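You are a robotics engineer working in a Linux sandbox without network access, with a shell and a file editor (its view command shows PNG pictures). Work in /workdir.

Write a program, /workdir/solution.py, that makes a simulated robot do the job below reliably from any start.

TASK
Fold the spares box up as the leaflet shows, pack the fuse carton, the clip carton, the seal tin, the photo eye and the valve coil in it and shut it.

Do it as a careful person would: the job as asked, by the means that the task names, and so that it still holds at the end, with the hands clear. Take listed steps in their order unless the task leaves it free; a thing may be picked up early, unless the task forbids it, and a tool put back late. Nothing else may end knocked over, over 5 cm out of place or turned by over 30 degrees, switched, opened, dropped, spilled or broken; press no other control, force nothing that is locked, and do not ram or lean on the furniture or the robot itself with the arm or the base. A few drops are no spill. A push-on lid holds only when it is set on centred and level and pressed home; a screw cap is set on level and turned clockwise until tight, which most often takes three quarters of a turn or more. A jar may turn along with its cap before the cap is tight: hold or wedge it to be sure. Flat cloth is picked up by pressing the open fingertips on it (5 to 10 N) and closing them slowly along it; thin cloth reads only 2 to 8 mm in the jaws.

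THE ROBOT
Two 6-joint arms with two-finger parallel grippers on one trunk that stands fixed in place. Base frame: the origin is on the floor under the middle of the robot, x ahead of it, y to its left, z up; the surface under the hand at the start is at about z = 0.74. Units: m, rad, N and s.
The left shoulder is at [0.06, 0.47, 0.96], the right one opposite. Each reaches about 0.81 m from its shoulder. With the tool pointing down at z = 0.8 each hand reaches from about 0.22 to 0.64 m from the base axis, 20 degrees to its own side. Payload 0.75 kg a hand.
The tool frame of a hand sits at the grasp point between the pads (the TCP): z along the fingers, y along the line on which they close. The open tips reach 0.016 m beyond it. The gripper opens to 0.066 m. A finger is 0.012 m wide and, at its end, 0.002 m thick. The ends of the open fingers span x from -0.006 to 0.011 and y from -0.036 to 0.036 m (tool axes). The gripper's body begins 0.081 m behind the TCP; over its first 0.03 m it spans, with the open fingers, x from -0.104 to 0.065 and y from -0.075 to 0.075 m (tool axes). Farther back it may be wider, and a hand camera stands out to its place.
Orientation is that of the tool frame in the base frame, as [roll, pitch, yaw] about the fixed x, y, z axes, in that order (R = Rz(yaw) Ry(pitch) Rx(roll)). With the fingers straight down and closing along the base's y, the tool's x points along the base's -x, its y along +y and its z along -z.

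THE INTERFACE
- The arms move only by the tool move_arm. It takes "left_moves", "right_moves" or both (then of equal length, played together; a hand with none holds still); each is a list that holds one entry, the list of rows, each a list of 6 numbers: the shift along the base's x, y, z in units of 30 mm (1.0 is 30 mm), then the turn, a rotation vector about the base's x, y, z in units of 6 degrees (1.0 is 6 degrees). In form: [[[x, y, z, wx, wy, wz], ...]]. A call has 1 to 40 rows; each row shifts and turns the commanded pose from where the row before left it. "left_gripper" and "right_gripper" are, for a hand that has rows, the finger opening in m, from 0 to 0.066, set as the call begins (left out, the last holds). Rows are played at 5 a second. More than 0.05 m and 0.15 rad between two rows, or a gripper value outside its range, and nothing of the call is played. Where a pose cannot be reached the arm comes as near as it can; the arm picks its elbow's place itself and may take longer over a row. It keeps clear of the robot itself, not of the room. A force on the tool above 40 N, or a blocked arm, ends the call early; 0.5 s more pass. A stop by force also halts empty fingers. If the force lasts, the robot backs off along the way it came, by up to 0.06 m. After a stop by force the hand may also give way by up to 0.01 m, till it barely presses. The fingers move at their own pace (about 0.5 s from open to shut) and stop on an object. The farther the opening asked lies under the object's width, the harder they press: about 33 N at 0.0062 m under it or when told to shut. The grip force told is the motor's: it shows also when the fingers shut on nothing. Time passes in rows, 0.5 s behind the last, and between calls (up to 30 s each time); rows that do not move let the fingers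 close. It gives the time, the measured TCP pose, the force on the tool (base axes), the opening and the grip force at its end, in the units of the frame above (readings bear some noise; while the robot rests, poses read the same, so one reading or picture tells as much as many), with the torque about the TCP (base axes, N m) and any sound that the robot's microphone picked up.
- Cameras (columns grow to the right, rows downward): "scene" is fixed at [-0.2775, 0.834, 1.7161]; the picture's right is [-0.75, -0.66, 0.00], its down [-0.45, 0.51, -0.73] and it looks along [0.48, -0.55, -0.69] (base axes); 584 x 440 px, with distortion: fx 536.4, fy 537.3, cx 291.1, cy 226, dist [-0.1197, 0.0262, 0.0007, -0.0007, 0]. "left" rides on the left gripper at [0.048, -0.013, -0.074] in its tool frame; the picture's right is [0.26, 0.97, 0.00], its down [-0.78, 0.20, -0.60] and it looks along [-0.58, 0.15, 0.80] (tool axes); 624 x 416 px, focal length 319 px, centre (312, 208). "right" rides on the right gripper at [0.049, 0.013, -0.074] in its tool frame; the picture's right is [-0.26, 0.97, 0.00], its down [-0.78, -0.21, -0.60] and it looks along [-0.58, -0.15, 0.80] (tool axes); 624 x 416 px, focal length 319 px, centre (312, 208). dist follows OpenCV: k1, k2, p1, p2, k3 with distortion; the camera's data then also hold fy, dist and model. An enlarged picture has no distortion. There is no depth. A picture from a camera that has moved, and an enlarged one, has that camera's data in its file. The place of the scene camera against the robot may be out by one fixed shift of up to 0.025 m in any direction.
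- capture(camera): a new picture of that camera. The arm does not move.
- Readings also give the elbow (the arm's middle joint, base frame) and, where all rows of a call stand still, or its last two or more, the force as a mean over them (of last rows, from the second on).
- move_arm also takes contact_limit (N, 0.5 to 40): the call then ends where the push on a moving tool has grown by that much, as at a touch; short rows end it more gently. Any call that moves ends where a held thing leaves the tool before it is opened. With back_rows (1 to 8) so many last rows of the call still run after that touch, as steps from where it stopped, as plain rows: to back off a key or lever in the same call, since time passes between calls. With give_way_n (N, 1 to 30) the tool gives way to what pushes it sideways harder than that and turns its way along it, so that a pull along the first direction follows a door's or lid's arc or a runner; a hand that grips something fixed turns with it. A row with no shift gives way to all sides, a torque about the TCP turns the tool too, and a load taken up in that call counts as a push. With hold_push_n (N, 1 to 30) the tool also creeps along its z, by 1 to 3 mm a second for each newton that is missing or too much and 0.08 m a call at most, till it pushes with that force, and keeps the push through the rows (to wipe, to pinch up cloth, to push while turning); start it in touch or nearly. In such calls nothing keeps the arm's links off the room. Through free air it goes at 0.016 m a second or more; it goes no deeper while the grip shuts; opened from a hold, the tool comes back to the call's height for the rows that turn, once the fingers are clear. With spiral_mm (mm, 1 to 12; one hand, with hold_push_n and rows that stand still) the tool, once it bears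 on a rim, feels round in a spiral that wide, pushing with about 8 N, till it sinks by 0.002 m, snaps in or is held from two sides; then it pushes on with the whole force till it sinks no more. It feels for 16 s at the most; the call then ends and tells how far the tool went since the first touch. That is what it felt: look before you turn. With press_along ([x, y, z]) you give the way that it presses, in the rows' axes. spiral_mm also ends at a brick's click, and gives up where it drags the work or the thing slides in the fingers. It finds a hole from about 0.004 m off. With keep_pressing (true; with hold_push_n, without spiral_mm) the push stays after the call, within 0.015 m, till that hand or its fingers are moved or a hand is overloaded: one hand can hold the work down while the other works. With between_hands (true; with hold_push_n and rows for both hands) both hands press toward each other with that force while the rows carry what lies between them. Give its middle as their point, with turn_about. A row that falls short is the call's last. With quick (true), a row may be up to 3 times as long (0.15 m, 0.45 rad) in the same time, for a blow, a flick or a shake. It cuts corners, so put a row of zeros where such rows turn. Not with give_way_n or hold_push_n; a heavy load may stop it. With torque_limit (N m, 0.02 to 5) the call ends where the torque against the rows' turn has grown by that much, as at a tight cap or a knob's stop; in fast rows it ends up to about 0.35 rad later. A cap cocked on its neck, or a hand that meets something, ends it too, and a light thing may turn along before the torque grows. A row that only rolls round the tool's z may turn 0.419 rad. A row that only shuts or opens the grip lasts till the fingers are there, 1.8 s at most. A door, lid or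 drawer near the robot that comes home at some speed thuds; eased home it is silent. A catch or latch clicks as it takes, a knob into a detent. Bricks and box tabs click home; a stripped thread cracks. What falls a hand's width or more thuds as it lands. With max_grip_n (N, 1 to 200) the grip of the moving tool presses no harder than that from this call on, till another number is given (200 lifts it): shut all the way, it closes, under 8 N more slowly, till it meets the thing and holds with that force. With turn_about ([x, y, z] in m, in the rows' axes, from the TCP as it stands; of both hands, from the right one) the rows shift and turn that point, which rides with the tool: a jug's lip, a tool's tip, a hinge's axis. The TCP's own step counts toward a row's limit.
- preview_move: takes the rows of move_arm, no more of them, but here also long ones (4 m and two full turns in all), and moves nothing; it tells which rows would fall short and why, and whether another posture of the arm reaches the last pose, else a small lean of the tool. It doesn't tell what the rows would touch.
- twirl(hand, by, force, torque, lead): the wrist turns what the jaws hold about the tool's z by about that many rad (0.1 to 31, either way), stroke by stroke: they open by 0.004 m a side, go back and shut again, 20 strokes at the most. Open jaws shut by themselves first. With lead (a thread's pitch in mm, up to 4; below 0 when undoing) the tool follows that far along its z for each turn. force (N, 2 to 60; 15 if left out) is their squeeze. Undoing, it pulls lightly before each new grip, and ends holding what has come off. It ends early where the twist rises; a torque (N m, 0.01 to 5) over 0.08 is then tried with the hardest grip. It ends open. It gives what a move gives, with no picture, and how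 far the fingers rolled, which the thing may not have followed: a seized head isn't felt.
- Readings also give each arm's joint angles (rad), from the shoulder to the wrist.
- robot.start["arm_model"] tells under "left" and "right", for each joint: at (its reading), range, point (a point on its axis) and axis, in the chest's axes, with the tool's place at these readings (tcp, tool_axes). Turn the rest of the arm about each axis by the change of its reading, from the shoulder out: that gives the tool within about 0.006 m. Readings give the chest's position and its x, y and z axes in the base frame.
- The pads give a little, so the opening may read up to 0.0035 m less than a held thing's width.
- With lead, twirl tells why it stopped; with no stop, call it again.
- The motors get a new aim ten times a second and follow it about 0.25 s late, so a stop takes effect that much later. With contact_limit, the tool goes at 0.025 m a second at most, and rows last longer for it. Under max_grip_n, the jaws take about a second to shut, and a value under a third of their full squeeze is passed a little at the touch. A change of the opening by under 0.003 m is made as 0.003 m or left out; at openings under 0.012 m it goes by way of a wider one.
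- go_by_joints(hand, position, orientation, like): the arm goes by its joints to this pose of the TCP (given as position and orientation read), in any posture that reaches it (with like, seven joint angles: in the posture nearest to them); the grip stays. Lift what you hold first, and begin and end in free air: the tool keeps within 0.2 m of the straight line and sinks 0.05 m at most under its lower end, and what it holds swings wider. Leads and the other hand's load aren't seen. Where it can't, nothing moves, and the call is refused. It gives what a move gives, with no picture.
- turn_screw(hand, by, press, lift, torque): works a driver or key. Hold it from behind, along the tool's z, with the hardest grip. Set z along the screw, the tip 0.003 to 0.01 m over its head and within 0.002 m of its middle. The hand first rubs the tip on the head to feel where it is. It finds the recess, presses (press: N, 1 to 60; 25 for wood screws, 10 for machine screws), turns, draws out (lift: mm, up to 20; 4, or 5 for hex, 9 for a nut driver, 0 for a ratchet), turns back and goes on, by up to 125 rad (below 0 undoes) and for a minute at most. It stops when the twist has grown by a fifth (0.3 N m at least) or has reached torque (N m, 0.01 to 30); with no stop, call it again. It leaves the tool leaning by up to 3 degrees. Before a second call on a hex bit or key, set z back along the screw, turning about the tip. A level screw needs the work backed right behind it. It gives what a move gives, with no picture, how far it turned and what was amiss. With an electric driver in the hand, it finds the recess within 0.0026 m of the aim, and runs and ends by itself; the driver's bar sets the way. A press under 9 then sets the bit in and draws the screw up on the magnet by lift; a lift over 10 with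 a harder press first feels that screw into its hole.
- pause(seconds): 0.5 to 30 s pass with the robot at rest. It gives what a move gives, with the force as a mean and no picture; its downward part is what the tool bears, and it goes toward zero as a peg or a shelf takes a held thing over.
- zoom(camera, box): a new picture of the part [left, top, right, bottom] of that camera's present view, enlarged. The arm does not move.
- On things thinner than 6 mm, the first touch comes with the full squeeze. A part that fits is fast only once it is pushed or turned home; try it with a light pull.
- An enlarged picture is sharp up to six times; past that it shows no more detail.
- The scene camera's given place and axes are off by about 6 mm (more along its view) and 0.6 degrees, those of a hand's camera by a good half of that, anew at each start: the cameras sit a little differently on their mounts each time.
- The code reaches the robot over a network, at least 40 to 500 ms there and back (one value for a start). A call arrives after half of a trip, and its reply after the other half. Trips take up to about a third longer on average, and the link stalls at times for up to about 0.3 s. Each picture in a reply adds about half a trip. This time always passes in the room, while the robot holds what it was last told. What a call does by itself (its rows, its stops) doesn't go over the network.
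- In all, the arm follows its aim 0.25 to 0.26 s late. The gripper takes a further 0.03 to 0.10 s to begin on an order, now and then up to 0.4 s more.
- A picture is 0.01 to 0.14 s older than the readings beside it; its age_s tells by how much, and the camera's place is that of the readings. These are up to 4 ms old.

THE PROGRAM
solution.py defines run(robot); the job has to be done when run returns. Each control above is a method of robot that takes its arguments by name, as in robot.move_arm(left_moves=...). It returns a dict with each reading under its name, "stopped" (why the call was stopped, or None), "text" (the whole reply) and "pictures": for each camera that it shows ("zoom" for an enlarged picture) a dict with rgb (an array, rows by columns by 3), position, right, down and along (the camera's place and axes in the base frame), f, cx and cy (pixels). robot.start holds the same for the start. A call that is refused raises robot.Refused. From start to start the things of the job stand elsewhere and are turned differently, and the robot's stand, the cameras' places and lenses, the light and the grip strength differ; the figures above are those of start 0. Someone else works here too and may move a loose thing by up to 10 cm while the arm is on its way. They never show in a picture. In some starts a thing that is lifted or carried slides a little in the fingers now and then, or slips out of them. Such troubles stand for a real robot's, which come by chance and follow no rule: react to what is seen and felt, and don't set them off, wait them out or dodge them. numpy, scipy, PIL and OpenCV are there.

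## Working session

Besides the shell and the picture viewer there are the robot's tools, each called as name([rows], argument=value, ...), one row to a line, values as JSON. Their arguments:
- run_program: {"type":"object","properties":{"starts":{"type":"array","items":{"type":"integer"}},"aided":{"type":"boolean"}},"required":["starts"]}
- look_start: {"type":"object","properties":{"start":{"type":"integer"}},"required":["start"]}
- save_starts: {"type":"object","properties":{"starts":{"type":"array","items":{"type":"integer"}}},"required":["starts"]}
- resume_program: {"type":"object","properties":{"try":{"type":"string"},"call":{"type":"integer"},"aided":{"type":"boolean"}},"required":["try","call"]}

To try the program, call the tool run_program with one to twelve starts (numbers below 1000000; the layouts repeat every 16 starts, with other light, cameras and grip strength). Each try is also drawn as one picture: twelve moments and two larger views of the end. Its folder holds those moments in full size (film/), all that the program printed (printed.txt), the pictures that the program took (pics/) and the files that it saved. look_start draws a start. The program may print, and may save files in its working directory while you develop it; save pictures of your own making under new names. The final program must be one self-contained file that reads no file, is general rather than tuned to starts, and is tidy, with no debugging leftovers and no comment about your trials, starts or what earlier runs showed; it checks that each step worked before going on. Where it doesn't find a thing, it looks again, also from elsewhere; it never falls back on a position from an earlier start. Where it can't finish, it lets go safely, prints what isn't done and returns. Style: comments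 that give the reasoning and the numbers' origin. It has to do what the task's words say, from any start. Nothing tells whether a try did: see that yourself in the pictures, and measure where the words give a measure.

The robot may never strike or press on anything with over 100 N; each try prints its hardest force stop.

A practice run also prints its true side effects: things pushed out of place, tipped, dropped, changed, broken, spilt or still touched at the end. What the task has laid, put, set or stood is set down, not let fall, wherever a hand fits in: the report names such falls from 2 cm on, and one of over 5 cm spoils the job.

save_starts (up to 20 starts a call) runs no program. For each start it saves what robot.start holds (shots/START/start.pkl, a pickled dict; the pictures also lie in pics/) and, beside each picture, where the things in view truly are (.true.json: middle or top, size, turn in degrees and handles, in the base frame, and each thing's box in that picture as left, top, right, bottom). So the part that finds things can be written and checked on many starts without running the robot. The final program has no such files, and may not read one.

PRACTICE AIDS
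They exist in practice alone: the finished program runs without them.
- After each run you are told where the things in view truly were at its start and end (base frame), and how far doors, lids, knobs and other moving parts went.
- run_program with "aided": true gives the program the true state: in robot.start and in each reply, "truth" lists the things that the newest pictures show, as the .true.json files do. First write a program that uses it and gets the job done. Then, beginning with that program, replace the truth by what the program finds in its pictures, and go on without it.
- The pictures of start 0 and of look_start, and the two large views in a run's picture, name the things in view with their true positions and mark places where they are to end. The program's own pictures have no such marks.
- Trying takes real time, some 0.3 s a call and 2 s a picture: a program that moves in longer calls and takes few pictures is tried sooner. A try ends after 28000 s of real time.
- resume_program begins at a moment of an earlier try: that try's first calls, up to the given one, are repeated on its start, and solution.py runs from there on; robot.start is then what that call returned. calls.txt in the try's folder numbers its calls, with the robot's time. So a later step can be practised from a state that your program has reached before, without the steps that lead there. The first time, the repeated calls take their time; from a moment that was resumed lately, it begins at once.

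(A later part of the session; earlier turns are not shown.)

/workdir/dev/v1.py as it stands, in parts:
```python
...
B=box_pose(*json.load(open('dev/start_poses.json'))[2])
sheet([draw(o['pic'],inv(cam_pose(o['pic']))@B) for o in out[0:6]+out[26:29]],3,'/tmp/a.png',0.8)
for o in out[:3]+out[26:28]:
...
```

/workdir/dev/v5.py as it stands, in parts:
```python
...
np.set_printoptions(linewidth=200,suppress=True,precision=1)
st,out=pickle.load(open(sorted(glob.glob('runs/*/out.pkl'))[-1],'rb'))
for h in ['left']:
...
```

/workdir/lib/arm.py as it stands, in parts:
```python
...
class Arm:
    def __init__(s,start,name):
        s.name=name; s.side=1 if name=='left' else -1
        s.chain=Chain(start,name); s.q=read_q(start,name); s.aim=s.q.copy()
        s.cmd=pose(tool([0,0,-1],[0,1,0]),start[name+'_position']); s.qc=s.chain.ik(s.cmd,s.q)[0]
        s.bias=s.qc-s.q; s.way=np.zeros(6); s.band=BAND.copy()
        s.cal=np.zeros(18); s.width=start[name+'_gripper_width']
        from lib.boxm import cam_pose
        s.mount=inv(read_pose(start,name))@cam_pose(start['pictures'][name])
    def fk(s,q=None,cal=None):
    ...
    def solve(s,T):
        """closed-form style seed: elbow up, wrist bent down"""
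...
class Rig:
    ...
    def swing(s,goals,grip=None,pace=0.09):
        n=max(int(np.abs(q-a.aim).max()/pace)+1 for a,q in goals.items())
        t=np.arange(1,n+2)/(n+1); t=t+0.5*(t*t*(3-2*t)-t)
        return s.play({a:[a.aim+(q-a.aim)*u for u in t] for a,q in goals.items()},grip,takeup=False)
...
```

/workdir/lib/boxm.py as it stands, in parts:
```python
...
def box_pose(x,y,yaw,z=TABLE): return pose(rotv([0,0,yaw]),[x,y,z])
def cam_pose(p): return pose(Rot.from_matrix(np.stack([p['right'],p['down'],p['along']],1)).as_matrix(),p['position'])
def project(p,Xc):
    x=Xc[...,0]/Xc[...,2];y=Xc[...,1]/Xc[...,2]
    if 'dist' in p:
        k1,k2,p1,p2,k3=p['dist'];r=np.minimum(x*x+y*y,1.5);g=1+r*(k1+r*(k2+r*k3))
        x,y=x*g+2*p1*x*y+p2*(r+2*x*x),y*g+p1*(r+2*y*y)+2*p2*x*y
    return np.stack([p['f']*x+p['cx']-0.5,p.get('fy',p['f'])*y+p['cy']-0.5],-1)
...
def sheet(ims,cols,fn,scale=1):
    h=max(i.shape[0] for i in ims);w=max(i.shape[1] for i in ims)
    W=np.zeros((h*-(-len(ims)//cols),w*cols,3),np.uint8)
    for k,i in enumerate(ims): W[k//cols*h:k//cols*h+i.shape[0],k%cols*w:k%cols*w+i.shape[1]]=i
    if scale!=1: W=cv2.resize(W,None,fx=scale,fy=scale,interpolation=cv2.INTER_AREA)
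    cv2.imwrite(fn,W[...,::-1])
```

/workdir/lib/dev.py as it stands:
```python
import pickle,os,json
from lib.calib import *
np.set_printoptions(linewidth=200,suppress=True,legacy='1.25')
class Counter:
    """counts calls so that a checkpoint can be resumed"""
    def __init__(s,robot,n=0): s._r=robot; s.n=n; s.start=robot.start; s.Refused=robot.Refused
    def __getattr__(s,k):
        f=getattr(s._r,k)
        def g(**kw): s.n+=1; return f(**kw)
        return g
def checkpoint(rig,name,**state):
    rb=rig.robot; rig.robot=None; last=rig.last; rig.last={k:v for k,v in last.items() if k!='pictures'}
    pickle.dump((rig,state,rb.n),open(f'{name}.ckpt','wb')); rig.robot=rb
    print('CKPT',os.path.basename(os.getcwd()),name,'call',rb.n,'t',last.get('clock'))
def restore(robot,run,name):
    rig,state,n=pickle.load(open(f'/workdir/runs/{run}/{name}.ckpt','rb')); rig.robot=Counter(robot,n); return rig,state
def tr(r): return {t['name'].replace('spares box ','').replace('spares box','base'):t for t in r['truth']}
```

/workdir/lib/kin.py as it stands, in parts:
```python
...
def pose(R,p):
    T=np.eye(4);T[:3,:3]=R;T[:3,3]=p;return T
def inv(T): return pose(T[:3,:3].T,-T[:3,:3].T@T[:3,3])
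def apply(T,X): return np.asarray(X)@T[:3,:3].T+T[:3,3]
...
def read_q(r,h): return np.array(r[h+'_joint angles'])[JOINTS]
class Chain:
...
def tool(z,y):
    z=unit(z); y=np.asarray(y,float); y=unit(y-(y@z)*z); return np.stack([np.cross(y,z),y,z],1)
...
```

run_program(starts=[2], aided=true)

```text
start 2: the program ran to its end; ended at 142 s after 77 calls; force stops 0; side effects: none; picture: runs/007_start2/film.png
truly, at the start (base frame, m): spares box middle [0.397, -0.009, 0.741], turned 2.0 degrees; fuse carton middle [0.383, -0.287, 0.75], turned -97.0 degrees; spares box inside top [0.397, -0.008, 0.743], turned 2.0 degrees; clip carton middle [0.562, 0.375, 0.75], turned 79.0 degrees; seal tin middle [0.538, -0.311, 0.749], turned -177.0 degrees; photo eye middle [0.584, -0.224, 0.75], turned 178.0 degrees; valve coil middle [0.451, 0.382, 0.751], turned 46.0 degrees; spares box left front ear middle [0.279, -0.122, 0.741], turned to -0.0 degrees (shut 90.0, open 0.0); spares box wall top middle [0.403, -0.147, 0.741], turned to -0.0 degrees (shut 90.0, open 0.0); spares box front wall middle [0.402, -0.117, 0.741], turned to -0.0 degrees (shut 90.0, open 0.0); spares box inner wall middle [0.404, -0.177, 0.741], turned to -0.0 degrees (shut 90.0, open 0.0); spares box left back ear middle [0.27, 0.093, 0.741], turned to 0.0 degrees (shut 90.0, open 0.0); spares box left side middle [0.274, -0.014, 0.741], turned to 0.0 degrees (shut 90.0, open 0.0); spares box back wall middle [0.393, 0.099, 0.741], turned to -0.0 degrees (shut 90.0, open 0.0); spares box left lid wing middle [0.276, 0.2, 0.741], turned to 0.0 degrees (shut 90.0, open 0.0); spares box lid middle [0.388, 0.202, 0.741], turned to 0.0 degrees (shut 90.0, open 0.0)
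truly, at the end (base frame, m): spares box middle [0.397, -0.009, 0.741], turned 2.0 degrees; fuse carton middle [0.383, -0.287, 0.75], turned -97.0 degrees; clip carton middle [0.562, 0.375, 0.75], turned 79.0 degrees; seal tin middle [0.538, -0.311, 0.749], turned -177.0 degrees; photo eye middle [0.584, -0.224, 0.75], turned 178.0 degrees; valve coil middle [0.451, 0.382, 0.751], turned 46.0 degrees; spares box lid middle [0.388, 0.202, 0.741], turned to 0.0 degrees (shut 90.0, open 0.0); spares box back wall middle [0.393, 0.099, 0.741], turned to -0.0 degrees (shut 90.0, open 0.0); spares box left lid wing middle [0.276, 0.2, 0.741], turned to 0.0 degrees (shut 90.0, open 0.0); spares box left back ear middle [0.27, 0.093, 0.741], turned to 0.0 degrees (shut 90.0, open 0.0); spares box lid flap middle [0.384, 0.3, 0.741], turned to 0.0 degrees (shut 90.0, open 0.0); spares box right lid wing middle [0.5, 0.21, 0.741], turned to 0.0 degrees (shut 90.0, open 0.0); spares box right back ear middle [0.515, 0.103, 0.741], turned to 0.0 degrees (shut 90.0, open 0.0); spares box left side middle [0.274, -0.014, 0.741], turned to 0.0 degrees (shut 90.0, open 0.0); spares box front wall middle [0.402, -0.117, 0.741], turned to -0.0 degrees (shut 90.0, open 0.0); spares box left front ear middle [0.279, -0.122, 0.741], turned to -0.0 degrees (shut 90.0, open 0.0)
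truly, parts that move: spares box left front ear turns from 90 (shut) to 0 (open) degrees: -0 at the start, -0 to -0 on the way, -0 at the end; spares box wall top turns from 90 (shut) to 0 (open) degrees: -0 at the start, -0 to -0 on the way, -0 at the end; spares box front wall turns from 90 (shut) to 0 (open) degrees: -0 at the start, -0 to -0 on the way, -0 at the end; spares box inner wall turns from 90 (shut) to 0 (open) degrees: -0 at the start, -0 to -0 on the way, -0 at the end; spares box left back ear turns from 90 (shut) to 0 (open) degrees: 0 at the start, 0 to 0 on the way, 0 at the end; spares box left side turns from 90 (shut) to 0 (open) degrees: 0 at the start, 0 to 0 on the way, 0 at the end; spares box back wall turns from 90 (shut) to 0 (open) degrees: -0 at the start, -0 to -0 on the way, -0 at the end; spares box left lid wing turns from 90 (shut) to 0 (open) degrees: 0 at the start, 0 to 0 on the way, 0 at the end
calib 15 [69, 48, 87, 100, 74, 67, 40, 71, 48, 47, 110, 67, 45, 36, 76] [3.1 1.9 3.  2.  1.9 1.4 1.2 2.8 0.5 1.  1.  0.8 4.3 0.5 0.6]
[ 0.3979 -0.0064  0.0405]
[  6.8   6.5  -8.5 -47.9 -21.7  -8.2  -6.2  -0.9  -0.5   3.3  -2.9  -2.9  -0.7   1.3  -4.8  -0.2  -0.7   3.1]
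[-11.7   6.3  -8.5  43.7  42.8 -15.3   5.8   0.    1.1   0.1  -0.3  -4.9  -1.7   0.4  -4.2   1.2   4.7  -1.6]
CKPT 007_start2 cal call 51 t 105.6
75.52236318588257
[ 0.0004946  -0.00093631  0.00055728] [ 0.00001124 -0.00011623 -0.00066974]
[-0.00152231  0.00064309 -0.00044446] [ 0.00194881 -0.0007069   0.00116033]
[0.00069587 0.00036511 0.00042957] [0.00031835 0.00046713 0.00065235]
[-0.00019595 -0.00020369 -0.00024704] [-0.00075989  0.00016102  0.00013015]
[-0.00046868 -0.00074779  0.00002268] [-0.00237572  0.00122236  0.00016428]
```

```bash
cd /workdir; cat > dev/v6.py <<'E'
import sys,glob; sys.path.insert(0,'/workdir')
from lib.dev import *
pics=pickle.load(open(sorted(glob.glob('runs/*/out.pkl'))[-1],'rb'))
ims=[]
for p in pics:
    T=p['T']; c=inv(T)[:3,3]; k=0 if abs(c[0])>abs(c[1]) else 1
    S=2600; u=np.arange(-0.12,0.12,1/S); z=np.arange(-0.17,0.03,1/S); U,Z=np.meshgrid(u,z)
    X=np.zeros(U.shape+(3,)); X[...,1-k]=U; X[...,2]=Z
    uv=project(p,apply(T,X)).astype(np.float32); im=cv2.remap(p['rgb'],uv[...,0],uv[...,1],cv2.INTER_CUBIC)
    im=(255*(im/255.)**0.5).astype(np.uint8)
    for g in np.arange(-0.12,0.12,0.02): x=int((g+0.12)*S); im[::6,x]=(255,0,0) if abs(g)<1e-6 else (255,255,0)
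    for g in np.arange(-0.16,0.03,0.02): y=int((g+0.17)*S); im[y,::6]=(255,0,0) if abs(g)<1e-6 else (255,255,0)
    cv2.putText(im,'right=+%s cam %s'%('yx'[k],c.round(2)),(5,15),0,0.5,(0,0,255),1); ims.append(im)
sheet(ims[:4],2,'/tmp/a.png')
E
python3 dev/v6.py
```

```text
(no output)
```

View /tmp/a.png

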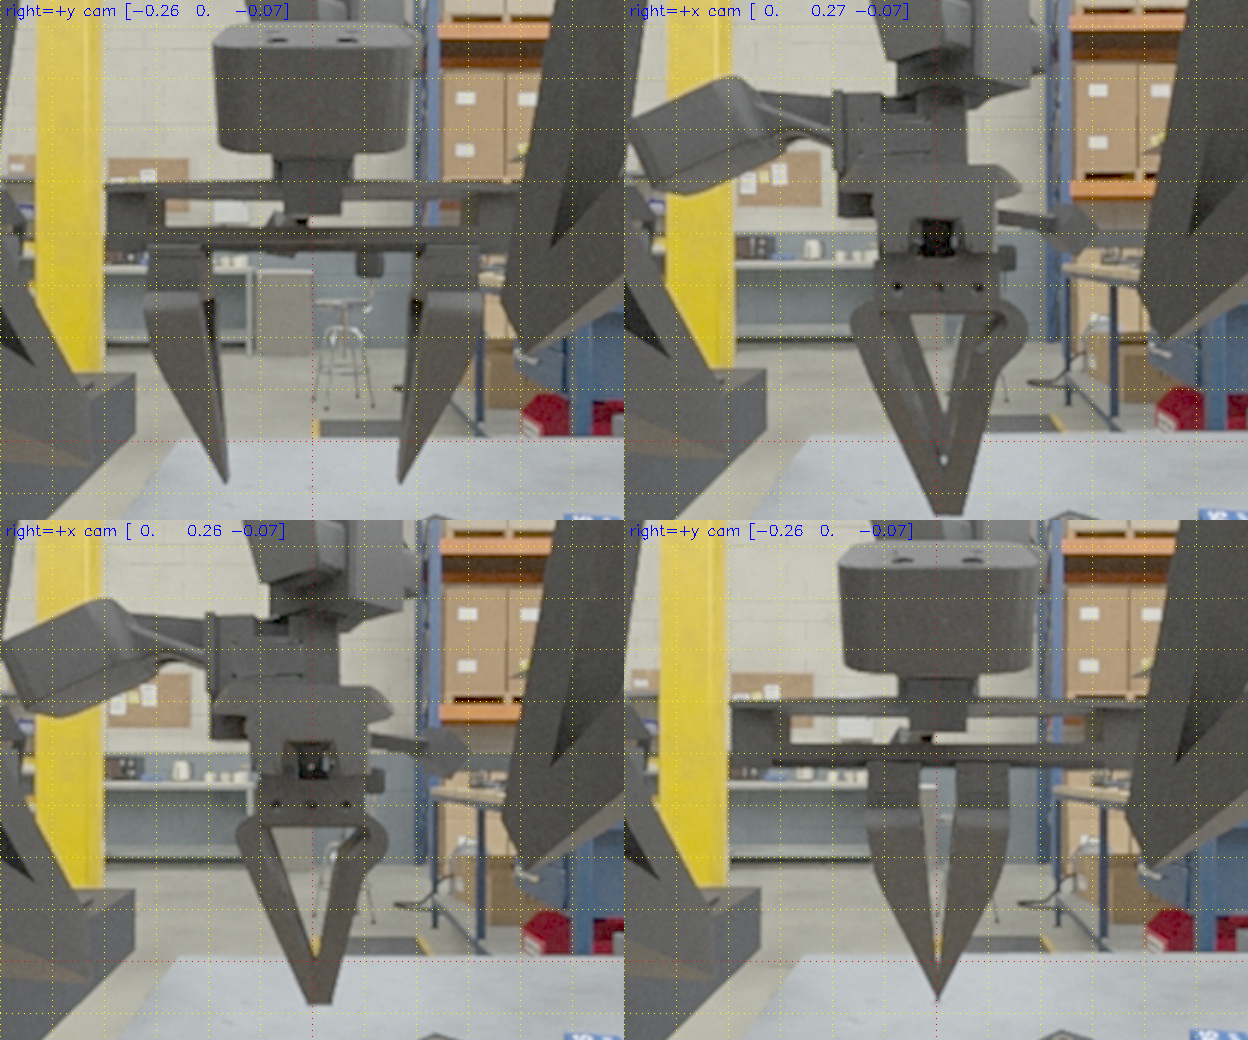

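```bash
cd /workdir
cat > dev/v7.py <<'E'
import sys,glob; sys.path.insert(0,'/workdir')
from lib.dev import *
ims=[]
for s in range(16):
    p=pickle.load(open(f'shots/{s}/start.pkl','rb'))['pictures']['scene']
    S=300; X,Y=np.meshgrid(np.arange(0.95,0.05,-1/S),np.arange(0.65,-0.65,-1/S),indexing='ij')
    uv=project(p,apply(inv(cam_pose(p)),np.stack([X,Y,0*X+0.74],-1))).astype(np.float32); im=cv2.remap(p['rgb'],uv[...,0],uv[...,1],cv2.INTER_LINEAR)
    im=(255*(im/255.)**0.7).astype(np.uint8)
    for g in np.arange(0.1,0.95,0.1): im[int((0.95-g)*S),::4]=(255,0,0) if abs(g-0.2)<1e-6 or abs(g-.6)<1e-6 else (255,255,0)
    im[::3,int(0.65*S)]=(255,0,0); cv2.putText(im,str(s),(5,20),0,0.7,(255,0,255),2); ims.append(im)
sheet(ims,4,'/tmp/a.png')
E
python3 dev/v7.py
```

```text
(no output)
```

View /tmp/a.png

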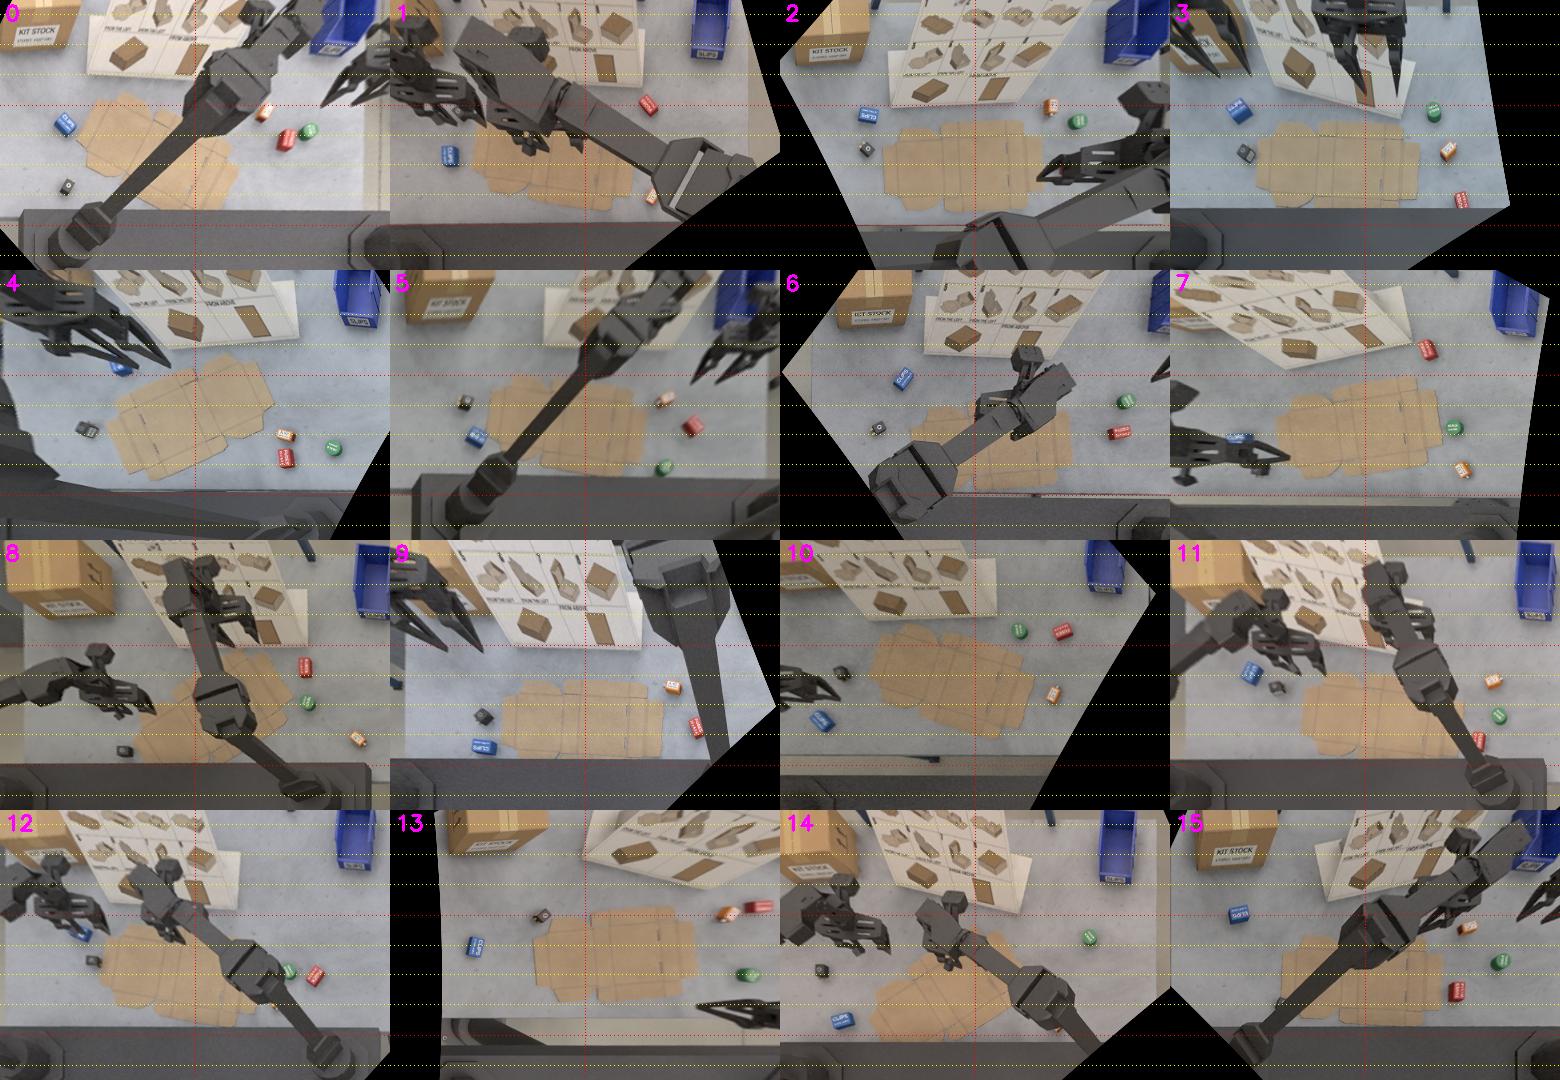

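```bash
cd /workdir
cat >> lib/dev.py <<'E'
def hand(B,tip,z,y,finger=0,w=0.0):
    """tool pose with a fingertip (finger=+-1: inner face of that finger at opening w) at tip (mm, box frame)"""
    R=B[:3,:3]@tool(z,y); return pose(R,apply(B,np.array(tip)/1000)-R@[0.003,finger*w/2,0.016])
def tip_of(a,B,finger=0,w=0.0): return (1000*apply(inv(B)@a.fk(),[0.003,finger*w/2,0.016])).round(1)
SHORT={'left side':'sL','right side':'sR','left front ear':'feL','right front ear':'feR','left back ear':'beL','right back ear':'beR','front wall':'fr','wall top':'top','inner wall':'in','back wall':'bk','lid':'lid','left lid wing':'wL','right lid wing':'wR','lid flap':'flap'}
def state(r):
    t=tr(r); s=''
    if 'base' in t: s='B%s %d t%d '%((np.array(t['base']['centre'])*1000).round().astype(int).tolist(),t['base']['yaw'],t['base']['tilt'])
    return s+' '.join('%s=%d'%(v,t[k]['now']) for k,v in SHORT.items() if k in t and abs(t[k]['now'])>0.5)
def snap(rig,cam='scene'):
    r=rig.robot.capture(camera=cam); print('   snap',state(r)); return r
def zoom_at(rig,P,size=0.22,pic=None):
    p=pic or pickle.load(open('/workdir/shots/%s/start.pkl'%START,'rb'))['pictures']['scene']
    c=apply(inv(cam_pose(p)),P); u,v=project(p,c); h=size*p['f']/c[2]
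    return rig.robot.zoom(camera='scene',box=[int(max(0,u-h)),int(max(0,v-h*.75)),int(min(583,u+h)),int(min(439,v+h*.75))])
START=os.path.basename(os.getcwd()).split('start')[-1].split('_')[0]
E
cat > solution.py <<'E'
import sys; sys.path.insert(0,'/workdir')
from lib.dev import *
def run(robot):
    rig,st=restore(robot,'007_start2','cal'); B=box_pose(*st['b']); L,R=rig.L,rig.R
    zr=[0.3,0.5,-0.8]; yr=[1,0,0]
    zl=[0.17,-0.1,-1]; yl=[-1,0,0]; w=0.066
    hl=lambda x,z:hand(B,[x,20,z],zl,yl,1,w)
    rig.swing({R:R.solve(hand(B,[50,-45,50],zr,yr)),L:L.solve(hl(-156,50))},{R:0,L:w}); print(L.aim.round(2),R.aim.round(2))
    rig.go({R:hand(B,[50,-45,10],zr,yr),L:hl(-156,10)},tol=0.0015)
    r=rig.go({R:hand(B,[50,-45,0],zr,yr),L:hl(-156,-1)},pace=0.003,learn=False)
    print(tip_of(R,B),tip_of(L,B,1,w),r['left_force'],r['right_force'])
    snap(rig)
    checkpoint(rig,'down',**st)
    def to(x,z):
        r=rig.go({L:hl(x,z)},pace=0.003,learn=False); print((round(x),round(z)),tip_of(L,B,1,w),r['left_force'],state(r))
    for x,z in [(-151,-1),(-148,-1),(-146,0),(-145,3),(-144,6),(-142,10)]: to(x,z)
    zoom_at(rig,apply(B,[-0.1,0,0.03]),0.12)
    def arc(t,r=42): return -96.4-r*np.cos(np.radians(t))-1.5*np.sin(np.radians(t)),1.5+r*np.sin(np.radians(t))-1.5*np.cos(np.radians(t))
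    for t in [20,30,45,30,15,45,60,75,90,75,60,45,75,90,105,120,105,90,75,60]: to(*arc(t))
    zoom_at(rig,apply(B,[-0.1,0,0.03]),0.12)
    print(state(rig.robot.pause(seconds=10)));snap(rig)
E
```

```text
(no output)
```

resume_program(try="007_start2", call=51, aided=true)

```text
start 2: the program ran to its end; ended at 168 s after 37 calls; force stops 0; side effects: kit carton is still touched; picture: runs/008_start2/film.png
truly, at the start (base frame, m): spares box middle [0.397, -0.009, 0.741], turned 2.0 degrees; fuse carton middle [0.383, -0.287, 0.75], turned -97.0 degrees; spares box inside top [0.397, -0.008, 0.743], turned 2.0 degrees; clip carton middle [0.562, 0.375, 0.75], turned 79.0 degrees; seal tin middle [0.538, -0.311, 0.749], turned -177.0 degrees; photo eye middle [0.584, -0.224, 0.75], turned 178.0 degrees; valve coil middle [0.451, 0.382, 0.751], turned 46.0 degrees; spares box left front ear middle [0.279, -0.122, 0.741], turned to -0.0 degrees (shut 90.0, open 0.0); spares box wall top middle [0.403, -0.147, 0.741], turned to -0.0 degrees (shut 90.0, open 0.0); spares box front wall middle [0.402, -0.117, 0.741], turned to -0.0 degrees (shut 90.0, open 0.0); spares box inner wall middle [0.404, -0.177, 0.741], turned to -0.0 degrees (shut 90.0, open 0.0); spares box left back ear middle [0.27, 0.093, 0.741], turned to 0.0 degrees (shut 90.0, open 0.0); spares box left side middle [0.274, -0.014, 0.741], turned to 0.0 degrees (shut 90.0, open 0.0); spares box back wall middle [0.393, 0.099, 0.741], turned to -0.0 degrees (shut 90.0, open 0.0); spares box left lid wing middle [0.276, 0.2, 0.741], turned to 0.0 degrees (shut 90.0, open 0.0); spares box lid middle [0.388, 0.202, 0.741], turned to 0.0 degrees (shut 90.0, open 0.0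)
truly, at the end (base frame, m): spares box middle [0.4, -0.007, 0.741], turned 2.0 degrees; fuse carton middle [0.383, -0.287, 0.75], turned -97.0 degrees; spares box inside top [0.4, -0.005, 0.743], turned 2.0 degrees; clip carton middle [0.562, 0.375, 0.75], turned 79.0 degrees; seal tin middle [0.538, -0.311, 0.749], turned -177.0 degrees; photo eye middle [0.584, -0.224, 0.75], turned 178.0 degrees; valve coil middle [0.451, 0.382, 0.751], turned 46.0 degrees; spares box left side middle [0.277, -0.012, 0.742], turned to 1.0 degrees (shut 90.0, open 0.0); spares box front wall middle [0.404, -0.115, 0.741], turned to 0.0 degrees (shut 90.0, open 0.0); spares box right front ear middle [0.527, -0.11, 0.741], turned to 0.0 degrees (shut 90.0, open 0.0); spares box right side middle [0.523, -0.002, 0.741], turned to 0.0 degrees (shut 90.0, open 0.0); spares box wall top middle [0.405, -0.145, 0.742], turned to -0.0 degrees (shut 90.0, open 0.0); spares box left back ear middle [0.272, 0.095, 0.742], turned to 0.0 degrees (shut 90.0, open 0.0); spares box inner wall middle [0.406, -0.175, 0.742], turned to 0.0 degrees (shut 90.0, open 0.0); spares box back wall middle [0.395, 0.101, 0.741], turned to -0.0 degrees (shut 90.0, open 0.0); spares box left front ear middle [0.281, -0.119, 0.742], turned to 0.0 degrees (shut 90.0, open 0.0)
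truly, parts that move: spares box left front ear turns from 90 (shut) to 0 (open) degrees: -0 at the start, -0 to -0 on the way, 0 at the end; spares box wall top turns from 90 (shut) to 0 (open) degrees: -0 at the start, -0 to -0 on the way, -0 at the end; spares box front wall turns from 90 (shut) to 0 (open) degrees: -0 at the start, -0 to -0 on the way, 0 at the end; spares box inner wall turns from 90 (shut) to 0 (open) degrees: -0 at the start, -0 to -0 on the way, 0 at the end; spares box left back ear turns from 90 (shut) to 0 (open) degrees: 0 at the start, 0 to 0 on the way, 0 at the end; spares box left side turns from 90 (shut) to 0 (open) degrees: 0 at the start, 0 to 1 on the way, 1 at the end; spares box back wall turns from 90 (shut) to 0 (open) degrees: -0 at the start, -0 to -0 on the way, -0 at the end; spares box left lid wing turns from 90 (shut) to 0 (open) degrees: 0 at the start, 0 to 0 on the way, 0 at the end
[ 1.16  0.61  1.54 -0.11  0.87  2.9 ] [0.78 0.63 1.69 0.67 0.24 1.75]
[ 54.6 -43.6   6.9] [-155.    19.8    2.1] [-1.5, 2.1, 8.8] [-3.7, -3.6, 7.9]
   snap B[398, -9, 741] 3 t0 
CKPT 008_start2 down call 58 t 117.8
(-151, -1) [-155.2   19.4    1.8] [-6.0, 9.0, 8.2] B[398, -9, 741] 3 t0 
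(-148, -1) [-149.5   18.4    1.7] [-4.5, 7.6, 5.8] B[398, -8, 742] 3 t0 
(-146, 0) [-148.7   19.     2.2] [-2.9, 6.1, 2.8] B[398, -8, 741] 3 t0 
(-145, 3) [-147.9   20.     3.1] [-2.0, 0.6, -3.0] B[399, -8, 742] 2 t0 sL=1
(-144, 6) [-147.9   19.6    4.1] [0.5, -1.1, -4.4] B[399, -8, 741] 2 t0 sL=1
(-142, 10) [-140.9   20.7    8.6] [1.4, -1.8, -3.0] B[399, -8, 741] 2 t0 sL=1
(-136, 14) [-135.9   21.7   11.7] [-0.2, -0.1, -5.2] B[399, -8, 741] 2 t0 sL=1
(-134, 21) [-133.7   21.2   19. ] [0.0, 0.7, -3.8] B[399, -8, 741] 2 t0 sL=1
(-127, 30) [-126.9   20.7   27.5] [0.8, 0.5, -3.4] B[399, -8, 741] 2 t0 sL=1
(-134, 21) [-132.4   19.7   21.4] [0.8, -1.4, 1.6] B[399, -8, 741] 2 t0 sL=1
(-137, 11) [-136.7   20.1   11.4] [0.5, -1.9, 2.0] B[399, -8, 741] 2 t0 sL=1
(-127, 30) [-127.3   20.9   26.6] [0.3, 0.1, -4.5] B[399, -7, 741] 2 t0 sL=1
(-119, 37) [-118.6   20.6   34.1] [0.1, 0.5, -3.8] B[399, -7, 741] 2 t0 sL=1
(-109, 42) [-109.4   22.1   38.5] [-2.2, 6.0, 0.7] B[399, -7, 741] 2 t0 sL=1
(-98, 44) [-96.9  20.2  42.1] [-3.8, 6.4, 0.8] B[399, -7, 741] 2 t0 sL=1
(-109, 42) [-106.7   19.6   38.6] [3.9, -7.2, -3.3] B[399, -7, 741] 2 t0 sL=1
(-119, 37) [-117.7   20.6   33.9] [3.8, -7.7, -3.5] B[399, -7, 741] 2 t0 sL=1
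(-127, 30) [-125.9   20.7   28.4] [2.0, -2.1, 0.1] B[399, -7, 741] 2 t0 sL=1
(-109, 42) [-107.7   20.    41.8] [-1.2, -0.3, -3.2] B[399, -7, 741] 2 t0 sL=1
(-98, 44) [-97.3  20.4  43.1] [-3.9, 6.5, 0.9] B[399, -7, 741] 2 t0 sL=1
(-87, 42) [-85.8  20.7  41.9] [-3.4, 5.9, 1.0] B[400, -7, 741] 2 t0 sL=1
(-77, 39) [-76.   20.9  38.6] [-3.5, 6.1, 0.7] B[400, -7, 741] 2 t0 sL=1
(-87, 42) [-85.7  19.8  39.2] [4.9, -7.8, -2.1] B[400, -7, 741] 2 t0 sL=1
(-98, 44) [-96.6  19.8  40.6] [3.1, -6.4, -3.2] B[400, -7, 741] 2 t0 sL=1
(-109, 42) [-107.6   19.5   39.9] [3.9, -7.7, -3.4] B[400, -7, 741] 2 t0 sL=1
(-119, 37) [-117.3   20.5   34.3] [4.9, -7.1, -2.4] B[400, -7, 741] 2 t0 sL=1
B[400, -7, 741] 2 t0 sL=1
   snap B[400, -7, 741] 2 t0 sL=1
```

```bash
cd /workdir; cat > dev/show.py <<'E'
import sys,glob; sys.path.insert(0,'/workdir')
from lib.boxm import *
# usage: show.py [run] [pattern] [cols] [scale] [slice]
a=sys.argv[1:]+[None]*5
run=sorted(glob.glob('/workdir/runs/%s*'%(a[0] if a[0] and a[0]!='-' else '')))[-1]
fs=sorted(glob.glob(run+'/'+(a[1] or 'pics/*zoom.png')))
if a[4]: fs=eval('fs[%s]'%a[4]) if ':' in a[4] else [fs[int(i)] for i in a[4].split(',')]
ims=[cv2.imread(f)[...,::-1].copy() for f in fs]
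for f,i in zip(fs,ims):
    i[:]=(255*(i/255.)**0.8).astype(np.uint8); cv2.putText(i,f.split('/')[-1][:-4],(4,16),0,0.55,(255,0,255),2)
sheet(ims,int(a[2] or 3),'/tmp/a.png',float(a[3] or 0.8)); print(run,len(fs))
E
python3 dev/show.py - 'pics/*zoom.png' 2 1
```

```text
/workdir/runs/008_start2 2
```

View /tmp/a.png

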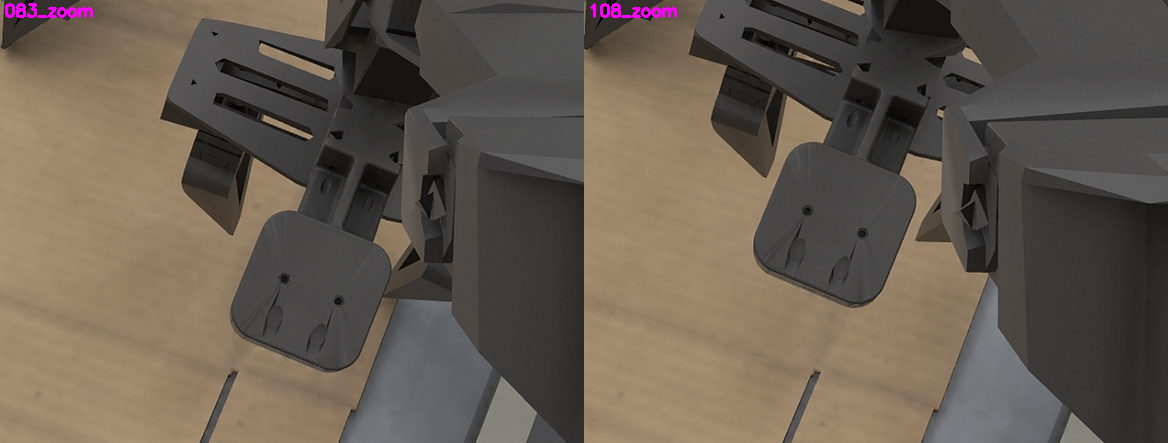

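```bash
cd /workdir; cat > solution.py <<'E'
import sys; sys.path.insert(0,'/workdir')
from lib.dev import *
def run(robot):
    rig,st=restore(robot,'008_start2','down'); B=box_pose(*st['b']); L,R=rig.L,rig.R
    zr=[0.3,0.5,-0.8]; yr=[1,0,0]
    zl=[0.17,-0.1,-1]; yl=[-1,0,0]; w=0.066
    hl=lambda x,z:hand(B,[x,20,z],zl,yl,1,w)
    r=rig.go({R:hand(B,[44,-45,-8],zr,yr)},pace=0.003,learn=False); print(tip_of(R,B),r['right_force'],state(r))
    def to(x,z):
        r=rig.go({L:hl(x,z)},pace=0.003,learn=False); print((round(x),round(z)),tip_of(L,B,1,w),r['left_force'],tip_of(R,B),state(r))
    for x,z in [(-148,-1),(-143,-1),(-138,0),(-137,3),(-137,6),(-136,9),(-135,12),(-134,16)]: to(x,z)
    def arc(t,r=42): return -96.4-r*np.cos(np.radians(t))-1.5*np.sin(np.radians(t)),1.5+r*np.sin(np.radians(t))-1.5*np.cos(np.radians(t))
    for t in [30,45,30,15,45,60,75,90,75,60,45,75,90,105,120,105,90,75,60]: to(*arc(t))
    print(state(rig.robot.pause(seconds=10)));snap(rig,'left');snap(rig,'right')
E
```

```text
(no output)
```

resume_program(try="008_start2", call=58, aided=true)

```text
start 2: the program ran to its end; ended at 171 s after 31 calls; force stops 0; side effects: kit carton is still touched; picture: runs/009_start2/film.png
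truly, at the start (base frame, m): spares box middle [0.397, -0.009, 0.741], turned 2.0 degrees; fuse carton middle [0.383, -0.287, 0.75], turned -97.0 degrees; spares box inside top [0.397, -0.008, 0.743], turned 2.0 degrees; clip carton middle [0.562, 0.375, 0.75], turned 79.0 degrees; seal tin middle [0.538, -0.311, 0.749], turned -177.0 degrees; photo eye middle [0.584, -0.224, 0.75], turned 178.0 degrees; valve coil middle [0.451, 0.382, 0.751], turned 46.0 degrees; spares box left front ear middle [0.279, -0.122, 0.741], turned to -0.0 degrees (shut 90.0, open 0.0); spares box wall top middle [0.403, -0.147, 0.741], turned to -0.0 degrees (shut 90.0, open 0.0); spares box front wall middle [0.402, -0.117, 0.741], turned to -0.0 degrees (shut 90.0, open 0.0); spares box inner wall middle [0.404, -0.177, 0.741], turned to -0.0 degrees (shut 90.0, open 0.0); spares box left back ear middle [0.27, 0.093, 0.741], turned to 0.0 degrees (shut 90.0, open 0.0); spares box left side middle [0.274, -0.014, 0.741], turned to 0.0 degrees (shut 90.0, open 0.0); spares box back wall middle [0.393, 0.099, 0.741], turned to -0.0 degrees (shut 90.0, open 0.0); spares box left lid wing middle [0.276, 0.2, 0.741], turned to 0.0 degrees (shut 90.0, open 0.0); spares box lid middle [0.388, 0.202, 0.741], turned to 0.0 degrees (shut 90.0, open 0.0)
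truly, at the end (base frame, m): spares box middle [0.398, -0.008, 0.741], turned 2.0 degrees; fuse carton middle [0.383, -0.287, 0.75], turned -97.0 degrees; spares box inside top [0.398, -0.006, 0.743], turned 2.0 degrees; clip carton middle [0.562, 0.375, 0.75], turned 79.0 degrees; seal tin middle [0.538, -0.311, 0.749], turned -177.0 degrees; photo eye middle [0.584, -0.224, 0.75], turned 178.0 degrees; valve coil middle [0.451, 0.382, 0.751], turned 46.0 degrees; spares box left side middle [0.275, -0.013, 0.742], turned to 0.8 degrees (shut 90.0, open 0.0); spares box front wall middle [0.402, -0.116, 0.741], turned to 0.0 degrees (shut 90.0, open 0.0); spares box right front ear middle [0.525, -0.111, 0.741], turned to 0.0 degrees (shut 90.0, open 0.0); spares box right side middle [0.521, -0.004, 0.741], turned to 0.0 degrees (shut 90.0, open 0.0); spares box left back ear middle [0.271, 0.095, 0.742], turned to 0.0 degrees (shut 90.0, open 0.0); spares box inner wall middle [0.404, -0.176, 0.742], turned to -0.0 degrees (shut 90.0, open 0.0); spares box back wall middle [0.394, 0.1, 0.741], turned to 0.0 degrees (shut 90.0, open 0.0); spares box right back ear middle [0.517, 0.104, 0.742], turned to 0.0 degrees (shut 90.0, open 0.0); spares box left lid wing middle [0.278, 0.202, 0.742], turned to 0.0 degrees (shut 90.0, open 0.0)
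truly, parts that move: spares box left front ear turns from 90 (shut) to 0 (open) degrees: -0 at the start, -0 to -0 on the way, 0 at the end; spares box wall top turns from 90 (shut) to 0 (open) degrees: -0 at the start, -0 to -0 on the way, -0 at the end; spares box front wall turns from 90 (shut) to 0 (open) degrees: -0 at the start, -0 to -0 on the way, 0 at the end; spares box inner wall turns from 90 (shut) to 0 (open) degrees: -0 at the start, -0 to -0 on the way, -0 at the end; spares box left back ear turns from 90 (shut) to 0 (open) degrees: 0 at the start, 0 to 0 on the way, 0 at the end; spares box left side turns from 90 (shut) to 0 (open) degrees: 0 at the start, 0 to 4.8 on the way, 0.8 at the end; spares box back wall turns from 90 (shut) to 0 (open) degrees: -0 at the start, -0 to -0 on the way, 0 at the end; spares box left lid wing turns from 90 (shut) to 0 (open) degrees: 0 at the start, 0 to 0 on the way, 0 at the end
38, 0) [-149.    16.8    2.1] [-7.8, 8.5, 6.2] [ 55.5 -43.6   6.6] B[398, -9, 741] 3 t0 
(-137, 3) [-148.4   16.7    3.6] [-3.9, 1.1, -3.5] [ 55.4 -43.7   6.5] B[398, -9, 741] 2 t0 sL=1
(-137, 6) [-148.1   17.     4.5] [-3.1, -1.0, -5.0] [ 55.4 -43.7   6.5] B[398, -8, 741] 2 t0 sL=2
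(-136, 9) [-147.6   17.3    4.4] [-2.3, -1.4, -5.4] [ 55.4 -43.7   6.5] B[398, -8, 741] 2 t0 sL=2
(-135, 12) [-147.8   18.2    6.8] [-2.8, -1.3, -5.6] [ 55.8 -43.9   6.6] B[398, -8, 741] 2 t0 sL=4
(-134, 16) [-133.7   19.5   14.7] [0.9, -3.3, -3.0] [ 55.8 -43.9   6.6] B[398, -8, 741] 2 t0 sL=0
(-134, 21) [-133.7   21.    18.3] [2.3, -7.0, -4.1] [ 55.8 -43.9   6.6] B[398, -8, 741] 2 t0 sL=0
(-127, 30) [-126.3   20.7   27.5] [0.7, 0.3, -4.6] [ 55.8 -43.9   6.6] B[398, -8, 741] 2 t0 sL=0
(-134, 21) [-132.8   19.4   20.9] [1.0, -1.5, 3.0] [ 55.8 -43.9   6.6] B[398, -8, 741] 2 t0 sL=0
(-137, 11) [-136.1   19.6   11. ] [1.2, -1.3, 3.1] [ 54.4 -43.6   5.9] B[398, -8, 741] 2 t0 sL=0
(-127, 30) [-126.9   21.4   26.8] [-0.1, 0.1, -4.9] [ 54.4 -43.6   5.9] B[398, -8, 741] 2 t0 sL=0
(-119, 37) [-118.3   20.3   33.6] [0.2, 0.5, -3.5] [ 54.4 -43.6   5.9] B[398, -8, 741] 2 t0 sL=0
(-109, 42) [-107.9   19.5   41.1] [-3.9, 6.5, 0.3] [ 54.4 -43.6   5.9] B[398, -8, 741] 2 t0 sL=0
(-98, 44) [-97.7  19.7  42.6] [-3.7, 6.3, 1.6] [ 54.8 -43.8   6. ] B[398, -8, 741] 2 t0 sL=0
(-109, 42) [-107.3   20.6   39.3] [3.7, -8.0, -2.7] [ 54.8 -43.8   6. ] B[398, -8, 741] 2 t0 sL=0
(-119, 37) [-116.9   20.6   33.6] [4.2, -7.3, -3.1] [ 55.  -43.6   6.6] B[398, -8, 741] 2 t0 sL=0
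(-127, 30) [-125.9   20.4   28.9] [1.4, -1.3, 2.2] [ 55.  -43.6   6.6] B[398, -8, 741] 2 t0 sL=0
(-109, 42) [-108.1   19.7   40.8] [-3.0, 6.6, 1.0] [ 55.  -43.6   6.6] B[398, -8, 741] 2 t0 sL=0
(-98, 44) [-97.7  20.1  42.6] [-4.0, 7.1, 0.6] [ 55.  -43.6   6.6] B[398, -8, 741] 2 t0 sL=0
(-87, 42) [-86.5  20.   41.4] [-4.8, 6.2, 1.1] [ 55.  -43.6   6.6] B[398, -8, 741] 2 t0 sL=0
(-77, 39) [-76.7  20.3  37.1] [-4.7, 6.6, 1.1] [ 55.  -43.6   6.6] B[398, -8, 741] 2 t0 sL=0
(-87, 42) [-85.7  19.5  38.9] [5.1, -7.6, -3.0] [ 55.  -43.6   6.6] B[398, -8, 741] 2 t0 sL=0
(-98, 44) [-96.6  20.1  39.6] [4.9, -8.5, -2.9] [ 55.  -43.6   6.6] B[398, -8, 741] 2 t0 sL=0
(-109, 42) [-107.9   20.8   37.8] [4.1, -8.4, -2.5] [ 55.  -43.6   6.6] B[398, -8, 741] 2 t0 sL=0
(-119, 37) [-118.5   20.7   33.8] [4.3, -7.9, -2.5] [ 55.  -43.6   6.6] B[398, -8, 741] 2 t0 sL=0
B[398, -8, 741] 2 t0 sL=0
   snap B[398, -8, 741] 2 t0 sL=0
   snap B[398, -8, 741] 2 t0 sL=0
```

```bash
cd /workdir; cat > dev/v5.py <<'E'
import sys,glob; sys.path.insert(0,'/workdir')
from lib.kin import *
import pickle
np.set_printoptions(linewidth=200,suppress=True,precision=2)
st,out=pickle.load(open('runs/006_start2/out.pkl','rb'))
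for h in ['left','right']:
  C=Chain(st,h)
  for mode in ['full','lin','damp']:
    A=[];b=[];At=[];bt=[]
    for P in range(3):
        S=[(qc[h],r) for tag,qc,r in out if tag[0]==P and tag[1]=='rest']
        L=np.array([qc-read_q(r,h) for qc,r in S]); L-=L.mean(0); F=np.array([np.r_[r[h+'_force'],r[h+'_torque']] for _,r in S]); F-=F.mean(0)
        for l,f,(qc,r) in zip(L,F,S):
            J=C.jac(qc)[1]
            M={'full':np.linalg.inv(J.T),'lin':np.linalg.pinv(J[:3].T),'damp':np.linalg.solve(J@J.T+np.diag([1e-4]*3+[1e-1]*3),J)}[mode]
            A.append(M[:3]*l); b.append(f[:3])
    A=np.vstack(A);b=np.concatenate(b); k=np.linalg.lstsq(A,b,rcond=1e-4)[0]; print(h,mode,k,np.std(A@k-b),b.std())
for tag,qc,r in out[3:19:2]: print(r['left_force'],r['left_torque'],np.round((qc['left']-read_q(r,'left'))*1000))
E
python3 dev/v5.py
```

```text
left full [-61.88 -68.11 -84.11 -15.76  10.94  14.98] 0.7970849018110941 2.568052926505475
left lin [ -65.6   -56.14 -156.71   25.79   38.71    0.03] 1.1117457553606394 2.568052926505475
left damp [-60.11 -71.12 -93.95  30.3   -0.9    3.69] 0.8041457823047894 2.568052926505475
right full [ 33.32 -62.72 -99.54  19.56  14.49 -17.78] 0.9194826827514454 2.4964314809120816
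right lin [  33.83  -46.61 -186.91  -55.7    47.14   -0.03] 1.1568042960313232 2.4964314809120816
right damp [  12.    -64.48 -110.98  -19.96    4.32   -5.08] 0.9473882183030193 2.4964314809120816
[-0.1, 0.1, 1.0] [-0.17, -0.05, 0.07] [ -5.  20.   0.  -7. -10.   3.]
[-0.6, -1.2, -3.0] [0.18, 0.09, -0.07] [  1.  -6. -15.   6. -21.   4.]
[0.8, -0.2, -2.1] [0.13, 0.02, -0.09] [  4. -13.  -7.   5. -29.  10.]
[0.5, -0.1, 1.4] [-0.18, -0.11, 0.08] [ -4.  14.   5.  -2. -11.   0.]
[5.0, -4.2, -0.3] [0.08, 0.2, 0.05] [ -1. -10.   9.  -8. -25.   7.]
[-4.1, 4.7, 0.8] [-0.06, -0.19, -0.04] [  3.  17. -13.   1. -13.   7.]
[-3.2, 4.5, 0.6] [-0.14, -0.19, -0.02] [  0.  18. -15.   7.  -8.   6.]
[5.3, -3.9, -0.9] [0.09, 0.16, 0.03] [ -2.  -7.   5.  -2. -21.  -3.]
```

```bash
cd /workdir; cat > solution.py <<'E'
import sys; sys.path.insert(0,'/workdir')
from lib.dev import *
def run(robot):
    rig,st=restore(robot,'008_start2','down'); B=box_pose(*st['b']); L,R=rig.L,rig.R
    zr=[0.3,0.5,-0.8]; yr=[1,0,0]
    zl=[0.17,-0.1,-1]; yl=[-1,0,0]; w=0.066
    hl=lambda x,z:hand(B,[x,20,z],zl,yl,1,w)
    r=rig.go({R:hand(B,[44,-45,-12],zr,yr)},pace=0.003,learn=False); print(tip_of(R,B),r['right_force'],state(r))
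    def to(x,z):
        r=rig.go({L:hl(x,z)},pace=0.003,learn=False); print((round(x),round(z)),tip_of(L,B,1,w),r['left_force'],np.round((L.aim-L.q)*1000),state(r))
    for x,z in [(-143,-1),(-130,0),(-120,0),(-120,5),(-120,10),(-120,15),(-120,20),(-120,25)]: to(x,z)
    def arc(t,r=42): return -96.4-r*np.cos(np.radians(t))-1.5*np.sin(np.radians(t)),1.5+r*np.sin(np.radians(t))-1.5*np.cos(np.radians(t))
    for t in [45,30,10,45,60,75,90,70,45,90,120,90,60]: to(*arc(t))
    print(state(rig.robot.pause(seconds=10)));snap(rig,'left');snap(rig,'right')
E
cat > dev/p.sh <<'E'
cat $(ls -d /workdir/runs/* | tail -1)/printed.txt | head -${1:-100}
E
```

```text
(no output)
```

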